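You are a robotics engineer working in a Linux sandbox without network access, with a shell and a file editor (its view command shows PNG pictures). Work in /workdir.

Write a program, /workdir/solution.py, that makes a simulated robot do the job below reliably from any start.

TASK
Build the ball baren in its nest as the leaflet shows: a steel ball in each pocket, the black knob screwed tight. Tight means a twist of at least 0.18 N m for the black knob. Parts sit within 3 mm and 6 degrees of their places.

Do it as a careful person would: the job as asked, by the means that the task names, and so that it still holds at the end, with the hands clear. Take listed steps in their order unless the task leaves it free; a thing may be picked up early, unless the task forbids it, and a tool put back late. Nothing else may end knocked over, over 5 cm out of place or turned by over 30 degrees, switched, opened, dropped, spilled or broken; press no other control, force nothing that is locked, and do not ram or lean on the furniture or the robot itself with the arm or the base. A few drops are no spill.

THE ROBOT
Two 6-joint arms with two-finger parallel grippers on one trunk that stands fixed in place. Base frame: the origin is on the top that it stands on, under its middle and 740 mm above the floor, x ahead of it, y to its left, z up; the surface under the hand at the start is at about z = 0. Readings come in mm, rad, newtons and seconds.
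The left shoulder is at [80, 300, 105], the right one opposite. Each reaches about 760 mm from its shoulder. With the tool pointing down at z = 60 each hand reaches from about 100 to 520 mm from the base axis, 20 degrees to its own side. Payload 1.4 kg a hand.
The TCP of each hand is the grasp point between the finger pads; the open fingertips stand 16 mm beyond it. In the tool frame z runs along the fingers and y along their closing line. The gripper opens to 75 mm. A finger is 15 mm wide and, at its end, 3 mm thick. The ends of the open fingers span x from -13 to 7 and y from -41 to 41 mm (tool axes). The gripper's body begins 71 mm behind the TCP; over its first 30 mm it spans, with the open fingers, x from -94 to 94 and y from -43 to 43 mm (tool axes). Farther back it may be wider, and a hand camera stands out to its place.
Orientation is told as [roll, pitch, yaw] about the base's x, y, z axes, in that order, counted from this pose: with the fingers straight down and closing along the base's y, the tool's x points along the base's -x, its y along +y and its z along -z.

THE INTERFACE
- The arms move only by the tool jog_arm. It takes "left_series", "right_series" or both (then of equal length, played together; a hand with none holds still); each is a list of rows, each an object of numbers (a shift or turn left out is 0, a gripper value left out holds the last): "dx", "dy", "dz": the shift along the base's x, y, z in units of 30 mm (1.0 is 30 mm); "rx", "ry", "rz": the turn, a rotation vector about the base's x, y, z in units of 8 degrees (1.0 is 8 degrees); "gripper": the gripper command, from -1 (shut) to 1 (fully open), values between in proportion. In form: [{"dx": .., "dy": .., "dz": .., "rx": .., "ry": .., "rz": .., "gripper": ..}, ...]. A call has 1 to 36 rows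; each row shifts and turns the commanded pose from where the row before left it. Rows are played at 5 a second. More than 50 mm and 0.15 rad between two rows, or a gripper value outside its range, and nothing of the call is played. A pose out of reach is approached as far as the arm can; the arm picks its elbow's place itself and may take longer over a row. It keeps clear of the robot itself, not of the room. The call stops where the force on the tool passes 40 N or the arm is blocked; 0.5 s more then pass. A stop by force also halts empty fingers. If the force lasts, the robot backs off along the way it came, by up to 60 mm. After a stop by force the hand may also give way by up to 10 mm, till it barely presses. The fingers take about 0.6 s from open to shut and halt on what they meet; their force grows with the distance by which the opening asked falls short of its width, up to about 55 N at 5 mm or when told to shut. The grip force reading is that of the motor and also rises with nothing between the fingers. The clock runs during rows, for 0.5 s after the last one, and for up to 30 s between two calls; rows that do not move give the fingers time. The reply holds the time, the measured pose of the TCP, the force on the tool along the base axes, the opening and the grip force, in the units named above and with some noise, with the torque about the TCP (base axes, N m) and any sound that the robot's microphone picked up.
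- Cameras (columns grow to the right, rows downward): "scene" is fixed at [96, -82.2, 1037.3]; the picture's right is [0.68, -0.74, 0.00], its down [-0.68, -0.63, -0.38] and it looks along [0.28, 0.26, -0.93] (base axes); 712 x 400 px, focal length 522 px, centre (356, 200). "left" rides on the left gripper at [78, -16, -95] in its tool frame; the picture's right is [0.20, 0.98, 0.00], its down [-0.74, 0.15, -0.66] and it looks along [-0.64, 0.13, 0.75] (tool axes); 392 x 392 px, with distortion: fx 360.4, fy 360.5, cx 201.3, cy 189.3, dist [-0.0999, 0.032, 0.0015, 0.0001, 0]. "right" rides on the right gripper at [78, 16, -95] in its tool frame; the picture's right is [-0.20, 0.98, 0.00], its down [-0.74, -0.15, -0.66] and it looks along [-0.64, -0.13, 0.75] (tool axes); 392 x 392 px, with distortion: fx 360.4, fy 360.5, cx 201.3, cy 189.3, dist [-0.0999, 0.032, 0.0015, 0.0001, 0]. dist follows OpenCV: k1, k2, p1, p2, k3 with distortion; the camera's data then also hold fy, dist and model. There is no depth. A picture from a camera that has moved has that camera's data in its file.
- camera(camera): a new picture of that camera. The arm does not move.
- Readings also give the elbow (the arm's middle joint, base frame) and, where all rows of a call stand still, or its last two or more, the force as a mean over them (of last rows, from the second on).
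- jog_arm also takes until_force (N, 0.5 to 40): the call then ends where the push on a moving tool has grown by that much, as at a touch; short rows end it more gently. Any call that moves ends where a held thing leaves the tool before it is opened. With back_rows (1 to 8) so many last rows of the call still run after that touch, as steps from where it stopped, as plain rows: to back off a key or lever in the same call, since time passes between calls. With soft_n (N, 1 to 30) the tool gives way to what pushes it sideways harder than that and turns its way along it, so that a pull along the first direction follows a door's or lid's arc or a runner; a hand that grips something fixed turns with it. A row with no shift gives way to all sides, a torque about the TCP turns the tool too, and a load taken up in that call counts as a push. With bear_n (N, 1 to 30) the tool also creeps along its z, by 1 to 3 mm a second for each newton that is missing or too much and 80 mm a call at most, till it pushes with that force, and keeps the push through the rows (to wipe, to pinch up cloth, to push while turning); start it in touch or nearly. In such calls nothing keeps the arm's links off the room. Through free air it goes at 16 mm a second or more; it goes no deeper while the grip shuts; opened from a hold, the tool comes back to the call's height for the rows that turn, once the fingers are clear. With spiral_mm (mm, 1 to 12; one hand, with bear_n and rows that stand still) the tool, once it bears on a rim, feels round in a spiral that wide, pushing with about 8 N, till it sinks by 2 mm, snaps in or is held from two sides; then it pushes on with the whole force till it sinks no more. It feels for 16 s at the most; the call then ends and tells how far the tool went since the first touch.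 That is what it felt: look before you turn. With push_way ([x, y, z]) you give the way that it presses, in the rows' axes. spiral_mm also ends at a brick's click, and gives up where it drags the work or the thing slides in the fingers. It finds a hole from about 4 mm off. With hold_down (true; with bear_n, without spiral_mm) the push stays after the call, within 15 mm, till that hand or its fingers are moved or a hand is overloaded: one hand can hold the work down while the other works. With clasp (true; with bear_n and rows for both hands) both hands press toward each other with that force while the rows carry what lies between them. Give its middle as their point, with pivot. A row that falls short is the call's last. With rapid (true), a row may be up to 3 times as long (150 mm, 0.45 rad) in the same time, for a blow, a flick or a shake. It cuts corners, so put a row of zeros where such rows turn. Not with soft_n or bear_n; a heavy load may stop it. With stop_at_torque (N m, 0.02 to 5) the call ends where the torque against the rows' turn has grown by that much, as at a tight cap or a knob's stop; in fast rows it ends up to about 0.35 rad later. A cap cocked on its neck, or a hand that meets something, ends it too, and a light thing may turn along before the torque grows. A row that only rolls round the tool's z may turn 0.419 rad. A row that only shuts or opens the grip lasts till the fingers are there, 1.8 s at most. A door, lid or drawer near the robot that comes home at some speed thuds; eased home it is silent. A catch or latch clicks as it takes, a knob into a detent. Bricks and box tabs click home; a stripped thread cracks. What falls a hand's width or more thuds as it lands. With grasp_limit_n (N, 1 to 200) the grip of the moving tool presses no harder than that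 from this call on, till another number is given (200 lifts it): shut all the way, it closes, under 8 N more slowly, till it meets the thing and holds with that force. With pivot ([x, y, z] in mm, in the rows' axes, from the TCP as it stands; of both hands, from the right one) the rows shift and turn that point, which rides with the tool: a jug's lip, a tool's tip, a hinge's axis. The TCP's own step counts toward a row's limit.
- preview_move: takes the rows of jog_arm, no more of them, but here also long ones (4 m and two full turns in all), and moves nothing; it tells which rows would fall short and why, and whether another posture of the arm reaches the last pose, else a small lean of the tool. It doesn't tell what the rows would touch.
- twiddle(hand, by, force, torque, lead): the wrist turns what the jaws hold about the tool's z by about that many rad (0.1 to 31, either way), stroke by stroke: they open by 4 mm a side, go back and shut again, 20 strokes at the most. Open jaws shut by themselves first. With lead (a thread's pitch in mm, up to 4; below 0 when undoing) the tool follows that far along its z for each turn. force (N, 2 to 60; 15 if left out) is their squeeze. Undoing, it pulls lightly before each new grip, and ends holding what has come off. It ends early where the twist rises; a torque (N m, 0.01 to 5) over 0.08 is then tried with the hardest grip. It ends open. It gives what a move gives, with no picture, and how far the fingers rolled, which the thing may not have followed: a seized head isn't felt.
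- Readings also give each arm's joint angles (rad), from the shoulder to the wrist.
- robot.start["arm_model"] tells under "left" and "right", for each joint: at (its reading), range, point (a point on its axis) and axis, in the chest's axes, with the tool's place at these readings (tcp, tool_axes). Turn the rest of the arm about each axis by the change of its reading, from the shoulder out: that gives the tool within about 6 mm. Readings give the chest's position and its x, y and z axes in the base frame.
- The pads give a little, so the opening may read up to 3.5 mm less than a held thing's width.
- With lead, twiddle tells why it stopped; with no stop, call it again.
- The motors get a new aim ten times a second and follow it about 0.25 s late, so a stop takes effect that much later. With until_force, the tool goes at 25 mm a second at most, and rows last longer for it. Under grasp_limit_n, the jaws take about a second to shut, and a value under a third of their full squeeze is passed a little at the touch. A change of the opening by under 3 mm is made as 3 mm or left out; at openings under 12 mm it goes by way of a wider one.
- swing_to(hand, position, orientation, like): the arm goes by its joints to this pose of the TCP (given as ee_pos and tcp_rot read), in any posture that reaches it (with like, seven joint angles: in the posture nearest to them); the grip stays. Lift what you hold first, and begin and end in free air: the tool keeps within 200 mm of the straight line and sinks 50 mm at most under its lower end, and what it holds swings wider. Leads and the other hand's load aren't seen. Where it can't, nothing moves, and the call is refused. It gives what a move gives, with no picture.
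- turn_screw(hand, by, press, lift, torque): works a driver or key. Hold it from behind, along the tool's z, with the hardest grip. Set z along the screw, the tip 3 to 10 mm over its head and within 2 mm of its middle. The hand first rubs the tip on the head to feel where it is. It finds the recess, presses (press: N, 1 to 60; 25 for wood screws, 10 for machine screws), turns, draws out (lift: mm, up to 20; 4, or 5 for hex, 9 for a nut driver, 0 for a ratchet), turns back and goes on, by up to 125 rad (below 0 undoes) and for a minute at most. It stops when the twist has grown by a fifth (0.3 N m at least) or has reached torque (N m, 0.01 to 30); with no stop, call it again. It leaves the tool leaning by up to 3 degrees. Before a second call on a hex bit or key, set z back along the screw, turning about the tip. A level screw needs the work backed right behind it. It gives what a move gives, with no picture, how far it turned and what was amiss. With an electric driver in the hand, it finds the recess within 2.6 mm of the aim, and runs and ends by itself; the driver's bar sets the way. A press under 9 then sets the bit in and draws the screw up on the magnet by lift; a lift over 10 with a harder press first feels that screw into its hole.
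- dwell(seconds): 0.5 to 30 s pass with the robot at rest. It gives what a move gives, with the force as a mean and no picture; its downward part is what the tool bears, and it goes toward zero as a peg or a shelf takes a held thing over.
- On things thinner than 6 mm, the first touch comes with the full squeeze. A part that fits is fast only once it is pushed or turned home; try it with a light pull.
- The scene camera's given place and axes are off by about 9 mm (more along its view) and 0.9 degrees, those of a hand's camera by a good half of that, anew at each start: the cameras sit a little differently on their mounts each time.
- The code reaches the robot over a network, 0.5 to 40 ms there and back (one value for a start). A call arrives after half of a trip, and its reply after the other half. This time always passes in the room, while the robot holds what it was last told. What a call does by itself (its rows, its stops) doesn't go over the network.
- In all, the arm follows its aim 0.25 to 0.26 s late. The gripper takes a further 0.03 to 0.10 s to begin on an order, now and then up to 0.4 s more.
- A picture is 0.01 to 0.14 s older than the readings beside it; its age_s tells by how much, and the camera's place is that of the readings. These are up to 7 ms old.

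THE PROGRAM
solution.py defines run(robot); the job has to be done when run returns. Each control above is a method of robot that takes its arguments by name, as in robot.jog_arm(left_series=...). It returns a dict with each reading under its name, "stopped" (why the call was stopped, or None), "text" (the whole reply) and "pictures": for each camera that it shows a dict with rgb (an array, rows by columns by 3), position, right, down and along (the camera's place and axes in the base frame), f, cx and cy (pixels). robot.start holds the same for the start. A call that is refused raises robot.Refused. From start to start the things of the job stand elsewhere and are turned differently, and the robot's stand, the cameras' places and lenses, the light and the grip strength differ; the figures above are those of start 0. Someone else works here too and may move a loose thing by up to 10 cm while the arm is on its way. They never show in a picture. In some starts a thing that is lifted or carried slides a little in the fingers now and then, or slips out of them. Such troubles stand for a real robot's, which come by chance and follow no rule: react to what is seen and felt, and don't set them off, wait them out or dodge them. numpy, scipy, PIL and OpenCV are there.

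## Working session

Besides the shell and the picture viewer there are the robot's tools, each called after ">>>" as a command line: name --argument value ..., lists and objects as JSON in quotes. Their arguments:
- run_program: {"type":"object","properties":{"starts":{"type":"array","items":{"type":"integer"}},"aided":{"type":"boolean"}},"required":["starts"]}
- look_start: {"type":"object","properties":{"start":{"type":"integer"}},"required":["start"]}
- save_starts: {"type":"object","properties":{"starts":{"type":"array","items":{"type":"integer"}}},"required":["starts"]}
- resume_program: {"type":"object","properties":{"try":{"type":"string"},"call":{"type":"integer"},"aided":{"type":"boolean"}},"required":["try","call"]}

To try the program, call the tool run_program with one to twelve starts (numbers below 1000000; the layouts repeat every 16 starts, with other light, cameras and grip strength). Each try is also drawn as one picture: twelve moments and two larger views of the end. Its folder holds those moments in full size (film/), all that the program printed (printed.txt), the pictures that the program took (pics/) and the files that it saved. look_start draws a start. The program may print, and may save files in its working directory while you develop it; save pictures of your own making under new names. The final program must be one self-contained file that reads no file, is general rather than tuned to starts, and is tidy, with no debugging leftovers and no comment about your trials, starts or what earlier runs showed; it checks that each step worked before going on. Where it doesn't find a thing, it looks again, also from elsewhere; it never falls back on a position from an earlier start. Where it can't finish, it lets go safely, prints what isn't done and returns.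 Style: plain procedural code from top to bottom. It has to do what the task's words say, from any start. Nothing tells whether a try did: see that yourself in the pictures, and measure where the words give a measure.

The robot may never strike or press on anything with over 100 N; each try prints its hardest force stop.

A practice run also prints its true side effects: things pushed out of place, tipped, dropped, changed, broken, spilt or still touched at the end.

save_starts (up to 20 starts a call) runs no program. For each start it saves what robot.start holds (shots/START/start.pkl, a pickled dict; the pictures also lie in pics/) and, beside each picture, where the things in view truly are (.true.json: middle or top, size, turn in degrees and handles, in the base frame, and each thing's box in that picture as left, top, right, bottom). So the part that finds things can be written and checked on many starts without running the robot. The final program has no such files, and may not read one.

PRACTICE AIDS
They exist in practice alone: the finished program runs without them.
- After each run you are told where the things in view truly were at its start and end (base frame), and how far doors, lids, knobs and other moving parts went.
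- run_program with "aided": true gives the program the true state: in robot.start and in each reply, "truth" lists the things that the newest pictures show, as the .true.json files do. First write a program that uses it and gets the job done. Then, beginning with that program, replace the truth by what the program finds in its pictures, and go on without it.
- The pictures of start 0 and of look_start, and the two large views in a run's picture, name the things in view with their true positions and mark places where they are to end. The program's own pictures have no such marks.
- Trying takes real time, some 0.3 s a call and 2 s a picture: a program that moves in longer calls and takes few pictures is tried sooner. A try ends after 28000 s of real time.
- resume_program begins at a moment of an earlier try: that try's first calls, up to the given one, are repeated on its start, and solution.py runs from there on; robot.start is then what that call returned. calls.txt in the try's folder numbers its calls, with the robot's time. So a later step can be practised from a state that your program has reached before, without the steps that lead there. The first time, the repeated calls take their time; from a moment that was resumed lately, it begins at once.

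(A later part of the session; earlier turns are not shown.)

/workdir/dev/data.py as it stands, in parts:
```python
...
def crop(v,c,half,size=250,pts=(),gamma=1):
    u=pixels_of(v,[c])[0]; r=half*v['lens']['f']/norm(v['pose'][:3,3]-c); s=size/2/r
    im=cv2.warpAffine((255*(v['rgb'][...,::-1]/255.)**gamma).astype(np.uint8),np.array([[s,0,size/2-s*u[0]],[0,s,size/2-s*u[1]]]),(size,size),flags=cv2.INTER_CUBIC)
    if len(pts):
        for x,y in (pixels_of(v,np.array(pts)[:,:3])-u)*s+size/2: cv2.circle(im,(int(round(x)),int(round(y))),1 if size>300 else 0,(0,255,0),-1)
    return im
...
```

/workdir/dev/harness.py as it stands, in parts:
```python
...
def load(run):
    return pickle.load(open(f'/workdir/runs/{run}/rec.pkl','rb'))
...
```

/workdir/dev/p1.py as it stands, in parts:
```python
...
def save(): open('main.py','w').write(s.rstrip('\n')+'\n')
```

View /workdir/dev/ends_038.png

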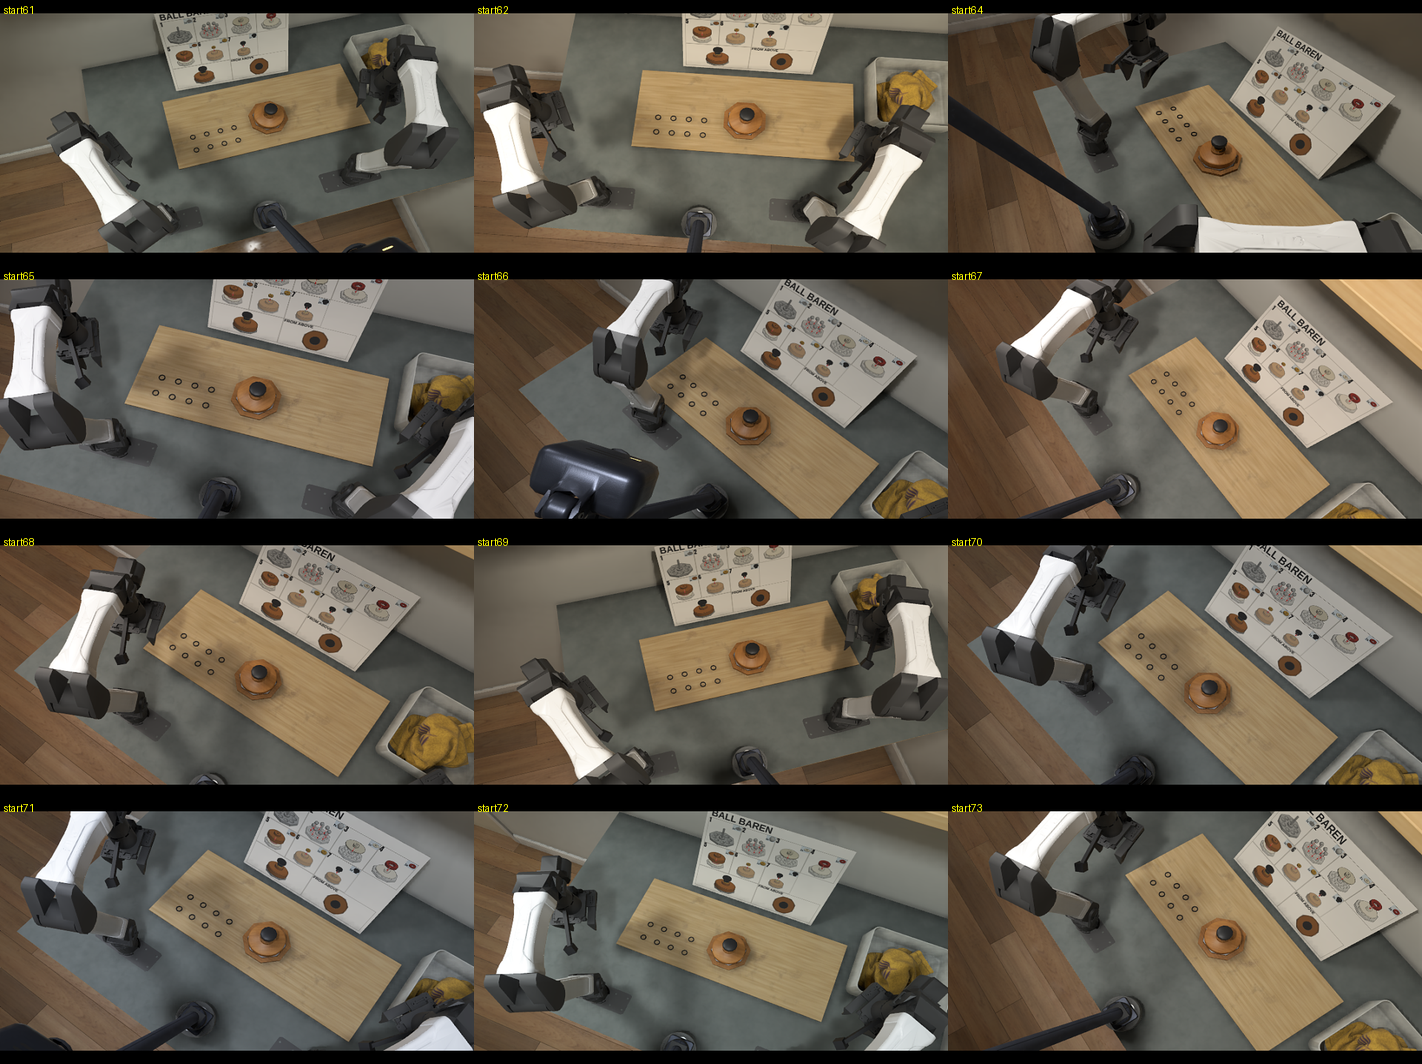

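```bash
cd /workdir; sed -n 1,20p solution.py; sed -n 1290,1368p solution.py; sed -n 1495,1814p solution.py
```

```text
"""Builds the ball baren: eight balls, thrust disc, cushion ring, cover, collar, knob."""
import cv2
import numpy as np
from scipy.optimize import least_squares
from scipy.spatial.transform import Rotation

inv, norm, rad = np.linalg.inv, np.linalg.norm, np.radians
UP = np.array([0.0, 0.0, 1.0])
POINTING_DOWN = np.diag([-1.0, 1.0, -1.0])
TABLE_Z, BOARD_Z, PLATE_Z, STUD_Z = 0.0, 9.0, 23.0, 75.0
POCKET_CIRCLE, BALL_RADIUS = 33.0, 8.0
TIP = 16.0
FINGERTIPS = np.array([-0.5, 0.0, TIP])


class Trouble(Exception):
    """A step that could not be done."""


# ---------------------------------------------------------------- geometry
# ---------------------------------------------------------------- the balls

def pocket_holds(job, arm, pocket, ball_in_tool):
    """Tool poses that hold a ball over a pocket with the fingertips just clear of the plate, and their costs."""
    spot = place(job['plate'], POCKETS)[pocket]
    rotations = attitude(bearing(arm, spot) + SWINGS, LEANS)
    poses = frame(rotations, spot - rotations @ ball_in_tool)
    poses[:, 2, 3] += PLATE_Z + 1.5 - place(poses, [[-6, 0, TIP], [5, 0, TIP]])[:, :, 2].min(1)
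    posts = posts_but(job, job) + [(job['plate'][:2, 3], 4, STUD_Z), (job['plate'][:2, 3], 12, 28)]
    posts += [(other[:2], 6, 27.5) for other in place(job['plate'], POCKETS)[job['filled']]]
    return poses, hold_costs(job, arm, poses, 24, posts, (0, 30)) + PLAIN_COSTS


def in_a_pocket(job, view, middle):
    """Whether the ball that a picture shows at this place is one of those in the pockets."""
    ways = unit(np.vstack([middle, place(job['plate'], POCKETS - 3 * UP)]) - view['pose'][:3, 3])
    return norm(ways[1:] - ways[0], axis=1).min() * norm(middle - view['pose'][:3, 3]) < 3.5


def read_pockets(job, view):
    """Notes which pockets hold a ball, of those that this picture leaves no doubt about; returns those."""
    middles = place(locate_work(job, view), POCKETS - 3 * UP)
    sight = middles[:, None] + (view['pose'][:3, 3] - middles)[:, None] * np.linspace(0, 1, 120)[:, None]
    hidden = room_between([(job['plate'][:2, 3], 4, STUD_Z)], sight).min(1) < 8
    rims = pixels_of(view, middles[:, None] + ring_edge(6, 6, 8)[:, :3])
    shine = colour_match(view, 'ball', frame(), middles)
    roundness = np.array([best_shift(view, 'ball', frame(origin=middle), 1.6)[0] for middle in middles])
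    full, empty = (shine > 0.55) | (roundness > 0.85), (shine < 0.3) & (roundness < 0.7)
    shown = ~hidden & (sample(view['free'], rims).min(1) > 0.9) & (full | empty)
    job['filled'][shown] = full[shown]
    return shown


def check_pockets(job, arm):
    """Looks at the plate till each pocket has been seen."""
    ready_fingers(job, arm, 75)
    middle, seen = job['plate'][:3, 3], np.zeros(len(POCKETS), bool)
    for swing in (-35, 35, 0, 70):
        seen |= read_pockets(job, look_at(job, arm, middle, 215, bearing(arm, middle) + swing, 10))
        if seen.all():
            return


def put_ball(job):
    """Brings one ball to an empty pocket."""
    first = np.argmin(job['filled'])
    taken = fetch(job, 'ball', lambda arm: min(pocket_holds(job, arm, first, FINGERTIPS - 6 * UP)[1].min(), 60))
    if taken is None:
        return
    arm, grip = taken
    while holding(job, arm, 'ball'):
        options = [(pocket, *pocket_holds(job, arm, pocket, grip[:3, 3])) for pocket in np.flatnonzero(~job['filled'])]
        if not any(np.isfinite(costs).any() for _, _, costs in options):
            return set_aside(job, arm, 'ball', grip)
        pocket, poses, costs = min(options, key=lambda option: option[2].min())
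        goal = poses[costs.argmin()]
        travel(job, arm, shifted(goal, 25 * UP), place(grip, rim_points('ball')))
        if not holding(job, arm, 'ball'):
            break
        move(job, arm, shifted(goal, 2 * UP), 5, until_force=12)
        job['filled'][pocket] = True
        if settle(job, arm, goal, 1.5, 3) < 3.5:
            break
        rise(job, arm, 58)
    set_opening(job, arm, 24)
    rise(job, arm, 58)
    read_pockets(job, look(job, arm))


def fill_pockets(job):
    for _ in range(24):
        put_ball(job)
        if job['filled'].all() or not loose(job, 'ball'):
            check_pockets(job, nearest_arm(job))
        if job['filled'].all():
            return
    raise Trouble('%d pockets are still empty' % sum(~job['filled']))


            move(job, arm, at_height(entered, grip, seat - 1), 3, until_force=10)
    set_opening(job, arm, PARTS[kind]['width'] + 10)
    rise(job, arm, STUD_Z + 10)
    return True


def find_on_stud(job, arm, kind):
    """The part as it sits on the stud, at whatever height and tilt, or None if it is not there."""
    seat = ENTRY_AND_SEAT[kind][1]
    radius, height = PARTS[kind]['profile'].max(0)
    ready_fingers(job, arm, max(arm['opening'], PARTS[kind]['width'] + 10))
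    view = look_at(job, arm, on_stud(job, seat + height)[:3, 3], 160 + radius, yaw_of(tool_now(job, arm)), 10)
    locate_work(job, mask_part(view, kind, on_stud(job, seat)), job['mounted'])
    flat, rises = on_stud(job, seat), np.multiply.outer(np.arange(4, STUD_Z - seat + 1, 0.7), UP)
    starts = [flat, shifted(flat, rises[match(view, kind, flat, rises).argmax()])]
    fits = [best_fit(view, kind, pose, [1, 1, 2, 2, 2, 5], 2) for pose in starts]
    tried = [best_shift(view, kind, frame(upright(axis), flat[:3, 3] + lift * UP), PARTS[kind]['bore'])
             for axis in [UP] + cone(10, 8) + cone(22, 10) for lift in (3, 8, 13)]
    fits += [best_fit(view, kind, pose, [2, 2, 3, 4, 4, 4], 2) for _, pose in sorted(tried, key=lambda way: -way[0])[:3]]
    score, pose = fits[np.argmax([score + 0.05 * (i == 0) for i, (score, _) in enumerate(fits)])]
    return {'kind': kind, 'pose': pose, 'score': score} if score > 0.6 else None


def seated(job, thing):
    off = thing['pose'][:3, 3] - on_stud(job, ENTRY_AND_SEAT[thing['kind']][1] + 0.5)[:3, 3]
    return np.abs(off).max() < 3.3 and tilt_of(axis_of(thing)) < 6


def free_spots(job, kind):
    """Places on the bare half of the board with room for a part, the handiest first."""
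    x, y = grid(np.arange(-75, 106, 20), np.arange(-260, 101, 20))
    spots = place(job['plate'], np.c_[x, y, 0 * x + BOARD_Z - PLATE_Z])
    room = room_between(posts_but(job), spots) - PARTS[kind]['profile'][:, 0].max()
    reach = reach_to(screwing_arm(job), spots)
    costs = np.maximum(50 - room, 0) + 5 * np.maximum(20 - room, 0) + 0.2 * np.maximum(np.abs(reach - 260) - 70, 0)
    return spots[np.argsort(costs)], np.sort(costs)


def set_aside(job, arm, kind, grip):
    """Puts a held thing down, as upright as the grip allows, where it can be taken anew."""
    options = []
    for spot, cost in zip(*free_spots(job, kind)):
        if len(options) >= 3 and cost >= min(option[0] for option in options):
            break
        rotations = attitude(bearing(arm, spot) + SWINGS, LEANS)
        lowest = place(frame(rotations) @ grip, rim_points(kind))[..., 2].min(1)
        poses = frame(rotations, spot - (rotations @ grip[:3, 3]) * [1, 1, 0] - np.multiply.outer(lowest, UP))
        costs = hold_costs(job, arm, poses, PARTS[kind]['width'] + 14, posts_but(job)) + PLAIN_COSTS + cost
        costs += 2 * tilt_of(rotations @ grip[:3, 2]) * (kind != 'ball')
        best = cheapest(job, arm, poses, costs, 30)
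        if best is not None:
            options.append((costs[best], poses[best]))
        if len(options) >= 12:
            break
    for _, goal in sorted(options, key=lambda option: option[0]):
        if travel(job, arm, shifted(goal, 20 * UP), place(grip, rim_points(kind, 30))):
            break
    else:
        raise Trouble('there is no place to put the %s down' % kind)
    move(job, arm, shifted(goal, 3 * UP), 4, until_force=10)
    settle(job, arm, goal, 1.0, 3)
    set_opening(job, arm, PARTS[kind]['width'] + 14)
    thing = {'kind': kind, 'pose': goal @ grip, 'score': 0}
    rise(job, arm, max(top for _, top in bulk(thing)) + 15)
    job['things'].append(thing)


def put_on_stud(job, arm, kind, grip):
    """Lets a held part down on the stud; where it will not go on, it is set aside to be taken anew."""
    for _ in range(3):
        over = bring_over_stud(job, arm, kind, grip)
        if over is None or slide_on(job, arm, kind, *over):
            return
        grip = over[0]
        move(job, arm, at_height(tool_now(job, arm), grip, OVER_STUD), 4)
    set_aside(job, arm, kind, grip)


def mount(job, kind):
    """Puts a part on the stud and sees that it has gone all the way down."""
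    for _ in range(10):
        taken = fetch(job, kind, lambda arm: stud_costs(job, arm, kind))
        if taken is not None:
            put_on_stud(job, taken[0], kind, taken[1])
        thing = None if loose(job, kind) else find_on_stud(job, taken[0] if taken else nearest_arm(job), kind)
        if thing is not None and seated(job, thing):
            job['mounted'].append(kind)
            job['stack'] += bulk(thing)
            return
        job['things'] += [thing] * (thing is not None)
    raise Trouble('the %s is not on the stud' % kind)


# ---------------------------------------------------------------- the knob

WRIST_LAG = 2.5
TIGHT = 0.6


def about_axis(pose, point, angles):
    """The pose turned clockwise by these angles (degrees) about the vertical through a point."""
    rotations = turn(np.multiply.outer(-rad(angles), UP))
    return frame(rotations, point - rotations @ point) @ pose


def longest_stroke(job, arm, grip, height):
    """The tool pose from which the knob, held like this at this height, can be turned farthest, and how far."""
    spot = on_stud(job, height)[:3, 3]
    square = frame(origin=spot) @ inv(grip)
    poses = about_axis(square, spot, yaw_of(square) - bearing(arm, spot) + np.arange(-105, 106, 5))
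    usable = hold_costs(job, arm, poses, 66, posts_but(job, job), (0, 6)) < 12
    runs = [np.argmin(np.r_[usable[first:], False]) for first in range(len(poses))]
    return poses[np.argmax(runs)], 5.0 * (max(runs) - 1)


def twist(job, arm, grip, angle, pace, shift=0 * UP, **options):
    """Turns the hand clockwise about the knob's axis, by pace degrees a row; tells why it stopped, if it did."""
    now, count = tool_now(job, arm), int(np.ceil(abs(angle) / pace))
    pivot = (now @ grip)[:3, 3] + WRIST_LAG * np.sign(angle) * now[:3, 1]
    way = [joints_now(job, arm)]
    for goal in shifted(about_axis(now, pivot, np.arange(1, count + 1) * angle / count), shift):
        way.append(solve(arm, goal, way[-1], margin=0.02)[0])
    return follow(job, arm, np.array(way), 1, **options)


def head_start(job, arm):
    """The shift that makes up for the wrist's trailing at the start of a clockwise turn."""
    return -WRIST_LAG * tool_now(job, arm)[:3, 1]


def off_tip(job, arm, grip):
    """How far the knob that rests on the stud's tip is from its middle."""
    eye, knob = ((tool_now(job, arm) @ pose)[:3, 3] for pose in (camera_mount(arm), grip))
    return (eye + (knob - eye) * (STUD_Z - 0.3 - eye[2]) / (knob[2] - eye[2]) - job['plate'][:3, 3]) * [1, 1, 0]


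def cover_in_sight(job, arm, grip, lifts):
    """Where the cover under the held knob is, in the camera's axes."""
    view = mask_part(look(job, arm), 'knob', tool_now(job, arm) @ grip)
    fits = [best_fit(view, 'cover', on_stud(job, ENTRY_AND_SEAT['cover'][1] + lift), [3, 3, 3, 1, 1, 1], 3) for lift in lifts]
    return (inv(view['pose']) @ max(fits, key=lambda fit: fit[0])[1])[:3, 3]


def thread_holds(job, arm, grip):
    """Pulls lightly on the knob and sees whether the work comes along."""
    before, low, pull = cover_in_sight(job, arm, grip, [0]), underside(job, arm, grip), 0.0
    while underside(job, arm, grip) < low + 2.5 and pull < 16:
        step = 3.0 if push_now(job, arm) > 4 else 1.5
        play(job, arm, [{'dz': step / 30}, {}])
        pull += step
    lift = underside(job, arm, grip) - low
    slip = norm(cover_in_sight(job, arm, grip, [0, lift]) - before)
    play(job, arm, [{'dz': -pull / 90}] * 3 + [{}])
    return lift > 2 and slip < 0.45 * lift


def start_thread(job, arm, grip):
    """Turns the knob on the stud's tip, steering it to the middle, till the thread takes; tells whether it did."""
    goal, span = longest_stroke(job, arm, grip, STUD_Z)
    if span < 72:
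        return False
    travel(job, arm, at_height(goal, grip, OVER_STUD), place(grip, rim_points('knob', 30)))
    grip = line_up(job, arm, 'knob', grip, goal)
    dab(job, arm, 0, -off_axis(job, arm, 'knob', grip), underside(job, arm, grip) - STUD_Z + 4)
    turned = 0
    for aim in (0, 1.2, -1.2, 0, 2, -2, 0.6, -0.6):
        if turned + 36 > span:
            twist(job, arm, grip, -turned, 8)
            turned = 0
        for _ in range(3):
            if not holding(job, arm, 'knob'):
                return False
            grip = measure_grip(job, arm, 'knob', grip)
            steer = aim * tool_now(job, arm)[:3, 0] * [1, 1, 0] - off_tip(job, arm, grip)
            press = np.clip((push_now(job, arm) - 8) / 4, -1.5, 1.5) * UP
            twist(job, arm, grip, 12, 4, 0.8 * steer + press + head_start(job, arm) * (turned == 0))
            turned += 12
        if thread_holds(job, arm, grip):
            return True
    twist(job, arm, grip, -turned, 8)
    return False


def sight_knob(job, arm, guess):
    """The knob's pose on the stud, from a picture between the open fingers; None if it is not there."""
    view = look(job, arm)
    locate_work(job, mask_part(view, 'knob', guess), STACK[:-1])
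    flat = shifted(guess, (job['plate'][:3, 3] - guess[:3, 3]) * [1, 1, 0])
    rises = np.multiply.outer(np.arange(-4, 4.1, 0.5), UP)
    start = shifted(flat, rises[match(view, 'knob', flat, rises).argmax()])
    score, pose = best_fit(view, 'knob', start, [0.3, 0.3, 2, 0.3, 0.3, 8], 2)
    return pose if score > 0.6 else None


def plan_stroke(job, knob):
    """The arm, its grip on two flats of the knob and the angle through which it can then turn it."""
    plans = []
    for arm, lean in ((arm, lean) for arm in job['arms'] for lean in (6.0, 13.0, 20.0)):
        square = holds_on({'kind': 'knob', 'pose': knob}, np.degrees(np.arctan2(knob[1, 0], knob[0, 0])), lean)
        start, span = longest_stroke(job, arm, inv(square) @ knob, knob[2, 3])
        lost = (yaw_of(start) - yaw_of(square)) % 30
        hold = about_axis(start, start[:3, 3] + start[:3, :3] @ (inv(square) @ knob)[:3, 3], lost)
        plans.append((span - lean - 60 * arm['parked'], arm, inv(hold) @ knob, span - lost))
    return max(plans, key=lambda plan: plan[0])[1:]


def torque_now(job, arm):
    return job['reply'][arm['name'] + '_ft_torque'][2]


def stroke(job, arm, grip, span):
    """Turns the gripped knob, slowly once it resists; tells whether it has become tight."""
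    first = yaw_of(tool_now(job, arm))
    if not twist(job, arm, grip, span, 6, head_start(job, arm) - UP, stop_at_torque=0.25):
        return torque_now(job, arm) > TIGHT
    for _ in range(10):
        if (first - yaw_of(tool_now(job, arm)) + 20) % 360 > span + 20:
            return False
        twist(job, arm, grip, 4, 2)
        if torque_now(job, arm) > TIGHT:
            return True
    return False


def screw_down(job, knob):
    """Turns the knob stroke by stroke till it is tight on the collar."""
    for count in range(40):
        if count > 8 and knob[2, 3] > STUD_Z - 2:
            job['things'].append({'kind': 'knob', 'pose': knob, 'score': 0})
            return False
        arm, grip, span = plan_stroke(job, knob)
        set_opening(job, arm, 66)
        travel(job, arm, knob @ inv(grip))
        seen = sight_knob(job, arm, knob)
        if seen is None:
            return False
        knob = shifted(knob, seen[:3, 3] - knob[:3, 3])
        settle(job, arm, knob @ inv(grip), 1.0, 3)
        squeeze(job, arm, 30)
        first = yaw_of(tool_now(job, arm))
        tight = stroke(job, arm, grip, span)
        knob = about_axis(knob, knob[:3, 3], first - yaw_of(tool_now(job, arm)))
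        set_opening(job, arm, 66)
        if tight and knob[2, 3] < ENTRY_AND_SEAT['knob'][1] + 2.5:
            return True
    return False


def start_knob(job):
    """Fetches the knob and starts it on the stud's thread; returns its pose there, or None."""
    taken = fetch(job, 'knob', lambda arm: stud_costs(job, arm, 'knob'))
    over = None if taken is None else bring_over_stud(job, taken[0], 'knob', taken[1])
    if over is None:
        return None
    arm, grip = taken[0], over[0]
    if start_thread(job, arm, grip):
        knob = frame(turn(rad(yaw_of(tool_now(job, arm))) * UP), on_stud(job, STUD_Z - 1)[:3, 3])
        set_opening(job, arm, 66)
        return knob
    if holding(job, arm, 'knob'):
        rise(job, arm, OVER_STUD + 16)
        set_aside(job, arm, 'knob', grip)
    return None


def fit_knob(job):
    """Starts the knob on the stud's thread and screws it tight."""
    work, knob = job['stack'], None
    for _ in range(12):
        if knob is None:
            job['stack'] = work
            knob = start_knob(job)
        job['stack'] = work + bulk({'kind': 'knob', 'pose': on_stud(job, STUD_Z)})
        if knob is not None and screw_down(job, knob):
            return job['mounted'].append('knob')
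        thing, knob = None if loose(job, 'knob') else find_on_stud(job, nearest_arm(job), 'knob'), None
        if thing is not None and tilt_of(axis_of(thing)) < 6:
            knob = frame(turn(np.arctan2(thing['pose'][1, 0], thing['pose'][0, 0]) * UP), thing['pose'][:3, 3])
        elif thing is not None:
            job['things'].append(thing)
    raise Trouble('the knob is not screwed tight')


# ---------------------------------------------------------------- the job

def new_job(robot):
    return {'robot': robot, 'reply': robot.start, 'arms': [make_arm(robot.start, name) for name in ('left', 'right')],
            'plate': None, 'board': None, 'stack': [(68, PLATE_Z + 5), (10, STUD_Z)], 'filled': np.zeros(len(POCKETS), bool),
            'mounted': [], 'things': [], 'not_found_at': [], 'failed_holds': [], 'surveys': 0}


def let_go(job, arm):
    """Puts down what the hand still holds."""
    if arm['load'] is None or not holding(job, arm, arm['load'][0]):
        return
    rise(job, arm, OVER_STUD + 30)
    try:
        set_aside(job, arm, *arm['load'])
    except Trouble:
        move(job, arm, at_height(tool_now(job, arm), arm['load'][1], TABLE_Z), 4, until_force=10)
        set_opening(job, arm, 75)


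def run(robot):
    job = new_job(robot)
    try:
        for arm in job['arms']:
            park(job, arm)
        take_stock(job, get_bearings(job))
        fill_pockets(job)
        for kind in STACK[:-1]:
            mount(job, kind)
        fit_knob(job)
        print('The ball baren is built and its knob is tight.')
    except (Trouble, robot.Refused) as trouble:
        missing = ['balls'] * (not job['filled'].all()) + STACK[len(job['mounted']):]
        print('Stopped: %s. Not in place: %s.' % (trouble, ', '.join(missing)))
    for arm in sorted(job['arms'], key=lambda arm: arm['parked']):
        let_go(job, arm)
        park(job, arm)
```

```bash
cd /workdir; cat > dev/t50.py <<'E'
import glob, json, sys, numpy as np
from PIL import Image, ImageDraw
plates={61:(350,-110),62:(350,-110),64:(350,90),65:(300,-10),66:(250,90),67:(350,-10),68:(350,90),69:(350,-110),70:(300,40),71:(300,-10),72:(350,-10),73:(350,40)}
for s,(x,y) in plates.items():
    d=f'runs/038_start{s}/pics'
    tiles=[]
    for j in sorted(glob.glob(d+'/*.json')):
        if 'scene' in j: continue
        c=json.load(open(j))
        v=np.array([x,y,30.])-c['position']
        z=v@c['along']
        if z<60: continue
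        u=c['cx']+c['f']*(v@c['right'])/z; w=c['cy']+c['f']*(v@c['down'])/z
        if not(60<u<332 and 50<w<340) or z>330: continue
        r=c['f']*75/z
        im=Image.open(j[:-5]+'.png').convert('RGB').crop((int(u-r),int(w-r),int(u+r),int(w+r))).resize((100,100),Image.LANCZOS)
        ImageDraw.Draw(im).text((2,2),j.split('/')[-1][:5],fill=(255,255,0))
        tiles.append((j,im))
    print(s,len(tiles))
    n=14
    M=Image.new('RGB',(100*n,100*((len(tiles)+n-1)//n)))
    for i,(j,t) in enumerate(tiles): M.paste(t,(100*(i%n),100*(i//n)))
    M.save(f'dev/plate_{s}.png')
E
python3 dev/t50.py
```

```text
61 58
62 59
64 62
65 80
66 66
67 54
68 67
69 61
70 61
71 59
72 34
73 54
```

View /workdir/dev/plate_64.png

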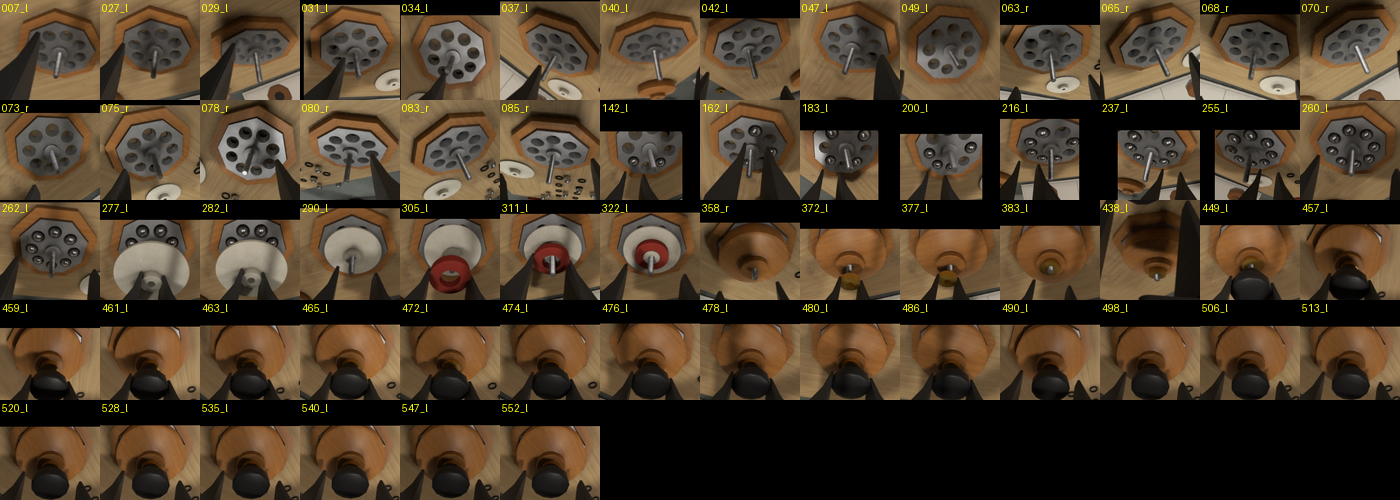

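```bash
cd /workdir; cat > dev/t51.py <<'E'
import glob, json, sys, numpy as np, cv2
from PIL import Image, ImageDraw
plates={61:(350,-110),62:(350,-110),64:(350,90),65:(300,-10),66:(250,90),67:(350,-10),68:(350,90),69:(350,-110),70:(300,40),71:(300,-10),72:(350,-10),73:(350,40)}
S=175
M=Image.new('RGB',(S*8,S*6))
for k,(s,(x,y)) in enumerate(plates.items()):
    d=f'runs/038_start{s}/pics'
    tiles=[]
    for j in sorted(glob.glob(d+'/*.json')):
        if 'scene' in j: continue
        c=json.load(open(j))
        v=np.array([x,y,30.])-c['position']
        z=v@c['along']
        if z<60: continue
        u=c['cx']+c['f']*(v@c['right'])/z; w=c['cy']+c['f']*(v@c['down'])/z
        if not(40<u<352 and 20<w<360) or z>330: continue
        r=c['f']*68/z
        im=Image.open(j[:-5]+'.png').convert('RGB').crop((int(u-r),int(w-r+10),int(u+r),int(w+r+10))).resize((S,S),Image.LANCZOS)
        a=np.asarray(im).astype(float)
        red=((a[...,0]>2.2*a[...,1])&(a[...,0]>50)&(a[...,1]<1.45*a[...,2]))[S//4:,S//4:3*S//4].mean()
        tiles.append((j,im,red,z,w))
    reds=[i for i,t in enumerate(tiles) if t[2]>0.06 and int(t[0].split('/')[-1][:3])>200]
    first,last=reds[0],reds[-1]
    # far views (pocket checks) before the ring
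    far=[i for i in range(first) if tiles[i][3]>195 and int(tiles[i][0].split('/')[-1][:3])>200]
    pick=[far[-2] if len(far)>1 else far[-1],far[-1],last,len(tiles)-1]
    for m,i in enumerate(pick):
        t=tiles[i][1].copy(); ImageDraw.Draw(t).text((2,2),f'{s} '+tiles[i][0].split('/')[-1][:5],fill=(255,255,0))
        M.paste(t,(S*((k%2)*4+m),S*(k//2)))
M.save('dev/keys_038.png')
E
python3 dev/t51.py
```

```text
(no output)
```

View /workdir/dev/keys_038.png

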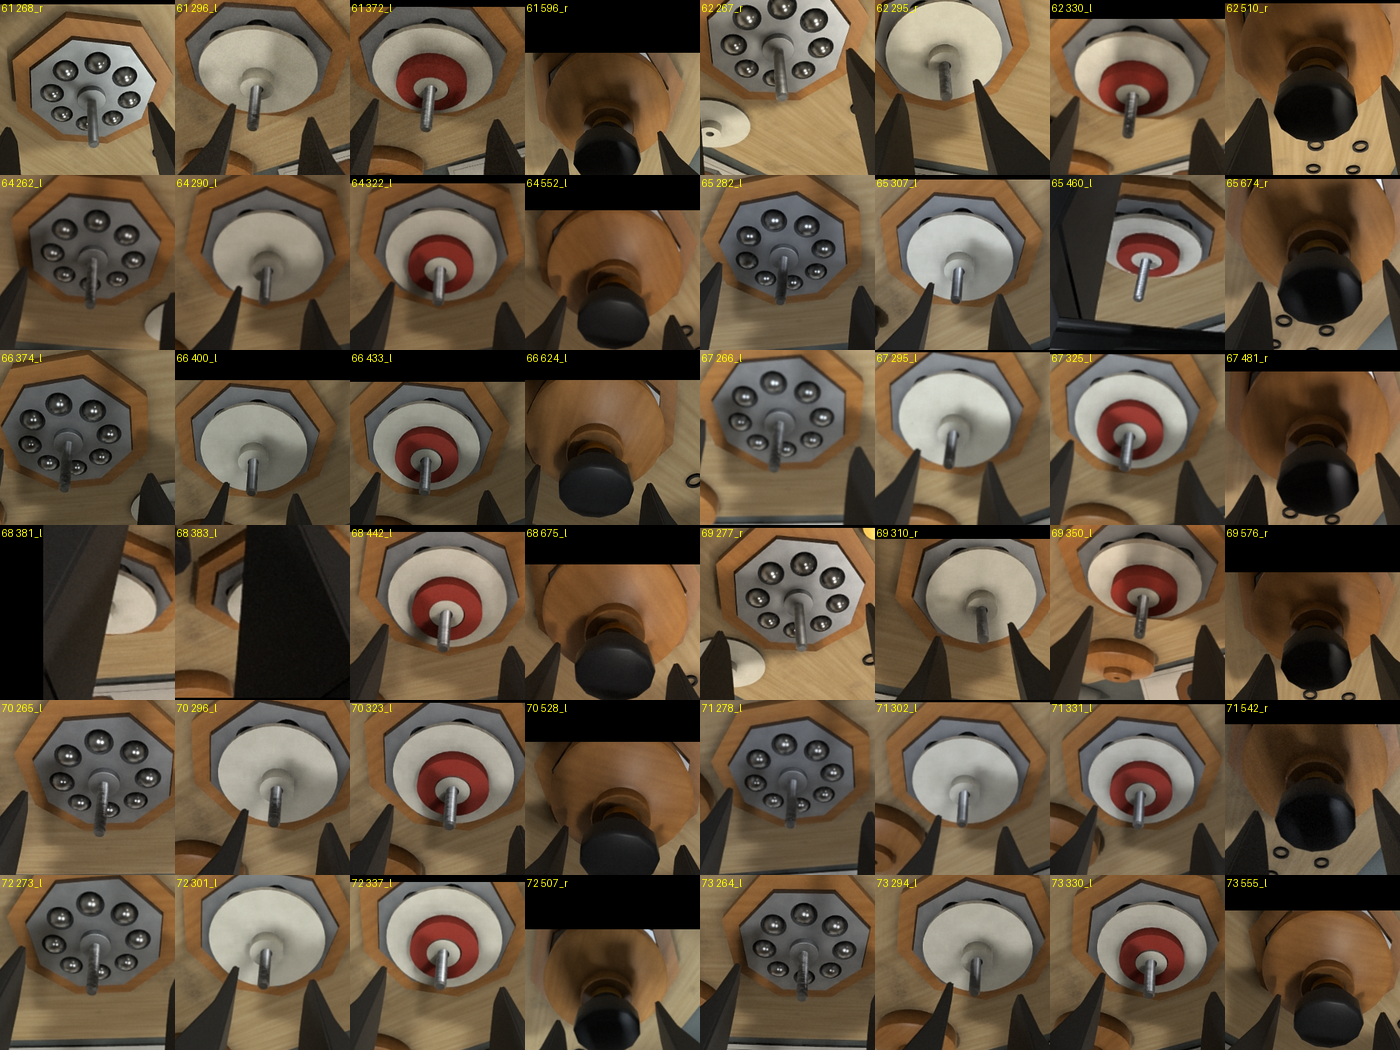

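View /workdir/dev/plate_68.png

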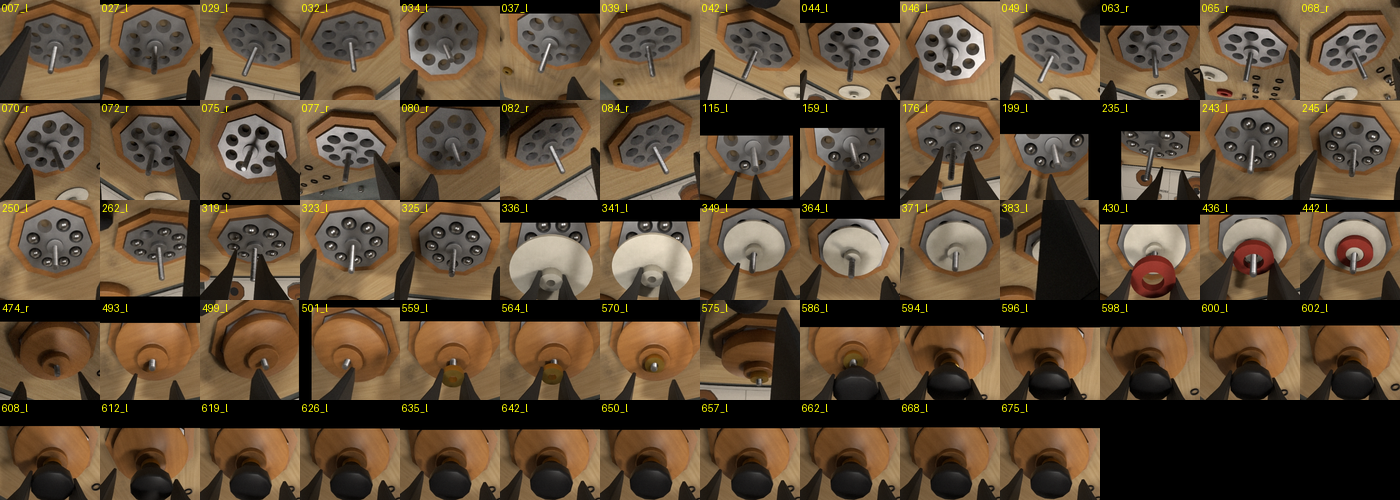

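```bash
cd /workdir; cat > dev/t52.py <<'E'
import glob, sys
from PIL import Image, ImageDraw
def strip(s,a,b,out,S=140,n=10):
    fs=[f for f in sorted(glob.glob(f'runs/038_start{s}/pics/*.png')) if a<=int(f.split('/')[-1][:3])<=b and 'scene' not in f]
    M=Image.new('RGB',(S*n,S*((len(fs)+n-1)//n)))
    for i,f in enumerate(fs):
        t=Image.open(f).convert('RGB').resize((S,S),Image.LANCZOS)
        ImageDraw.Draw(t).text((2,2),f'{s} '+f.split('/')[-1][:5],fill=(255,255,0))
        M.paste(t,(S*(i%n),S*(i//n)))
    M.save(out)
if __name__=='__main__':
    strip(int(sys.argv[1]),int(sys.argv[2]),int(sys.argv[3]),sys.argv[4])
E
python3 dev/t52.py 65 275 560 dev/s65.png; python3 dev/t52.py 68 96 500 dev/s68.png; python3 dev/t52.py 66 96 470 dev/s66.png; python3 dev/t52.py 61 260 520 dev/s61.png
```

```text
(no output)
```

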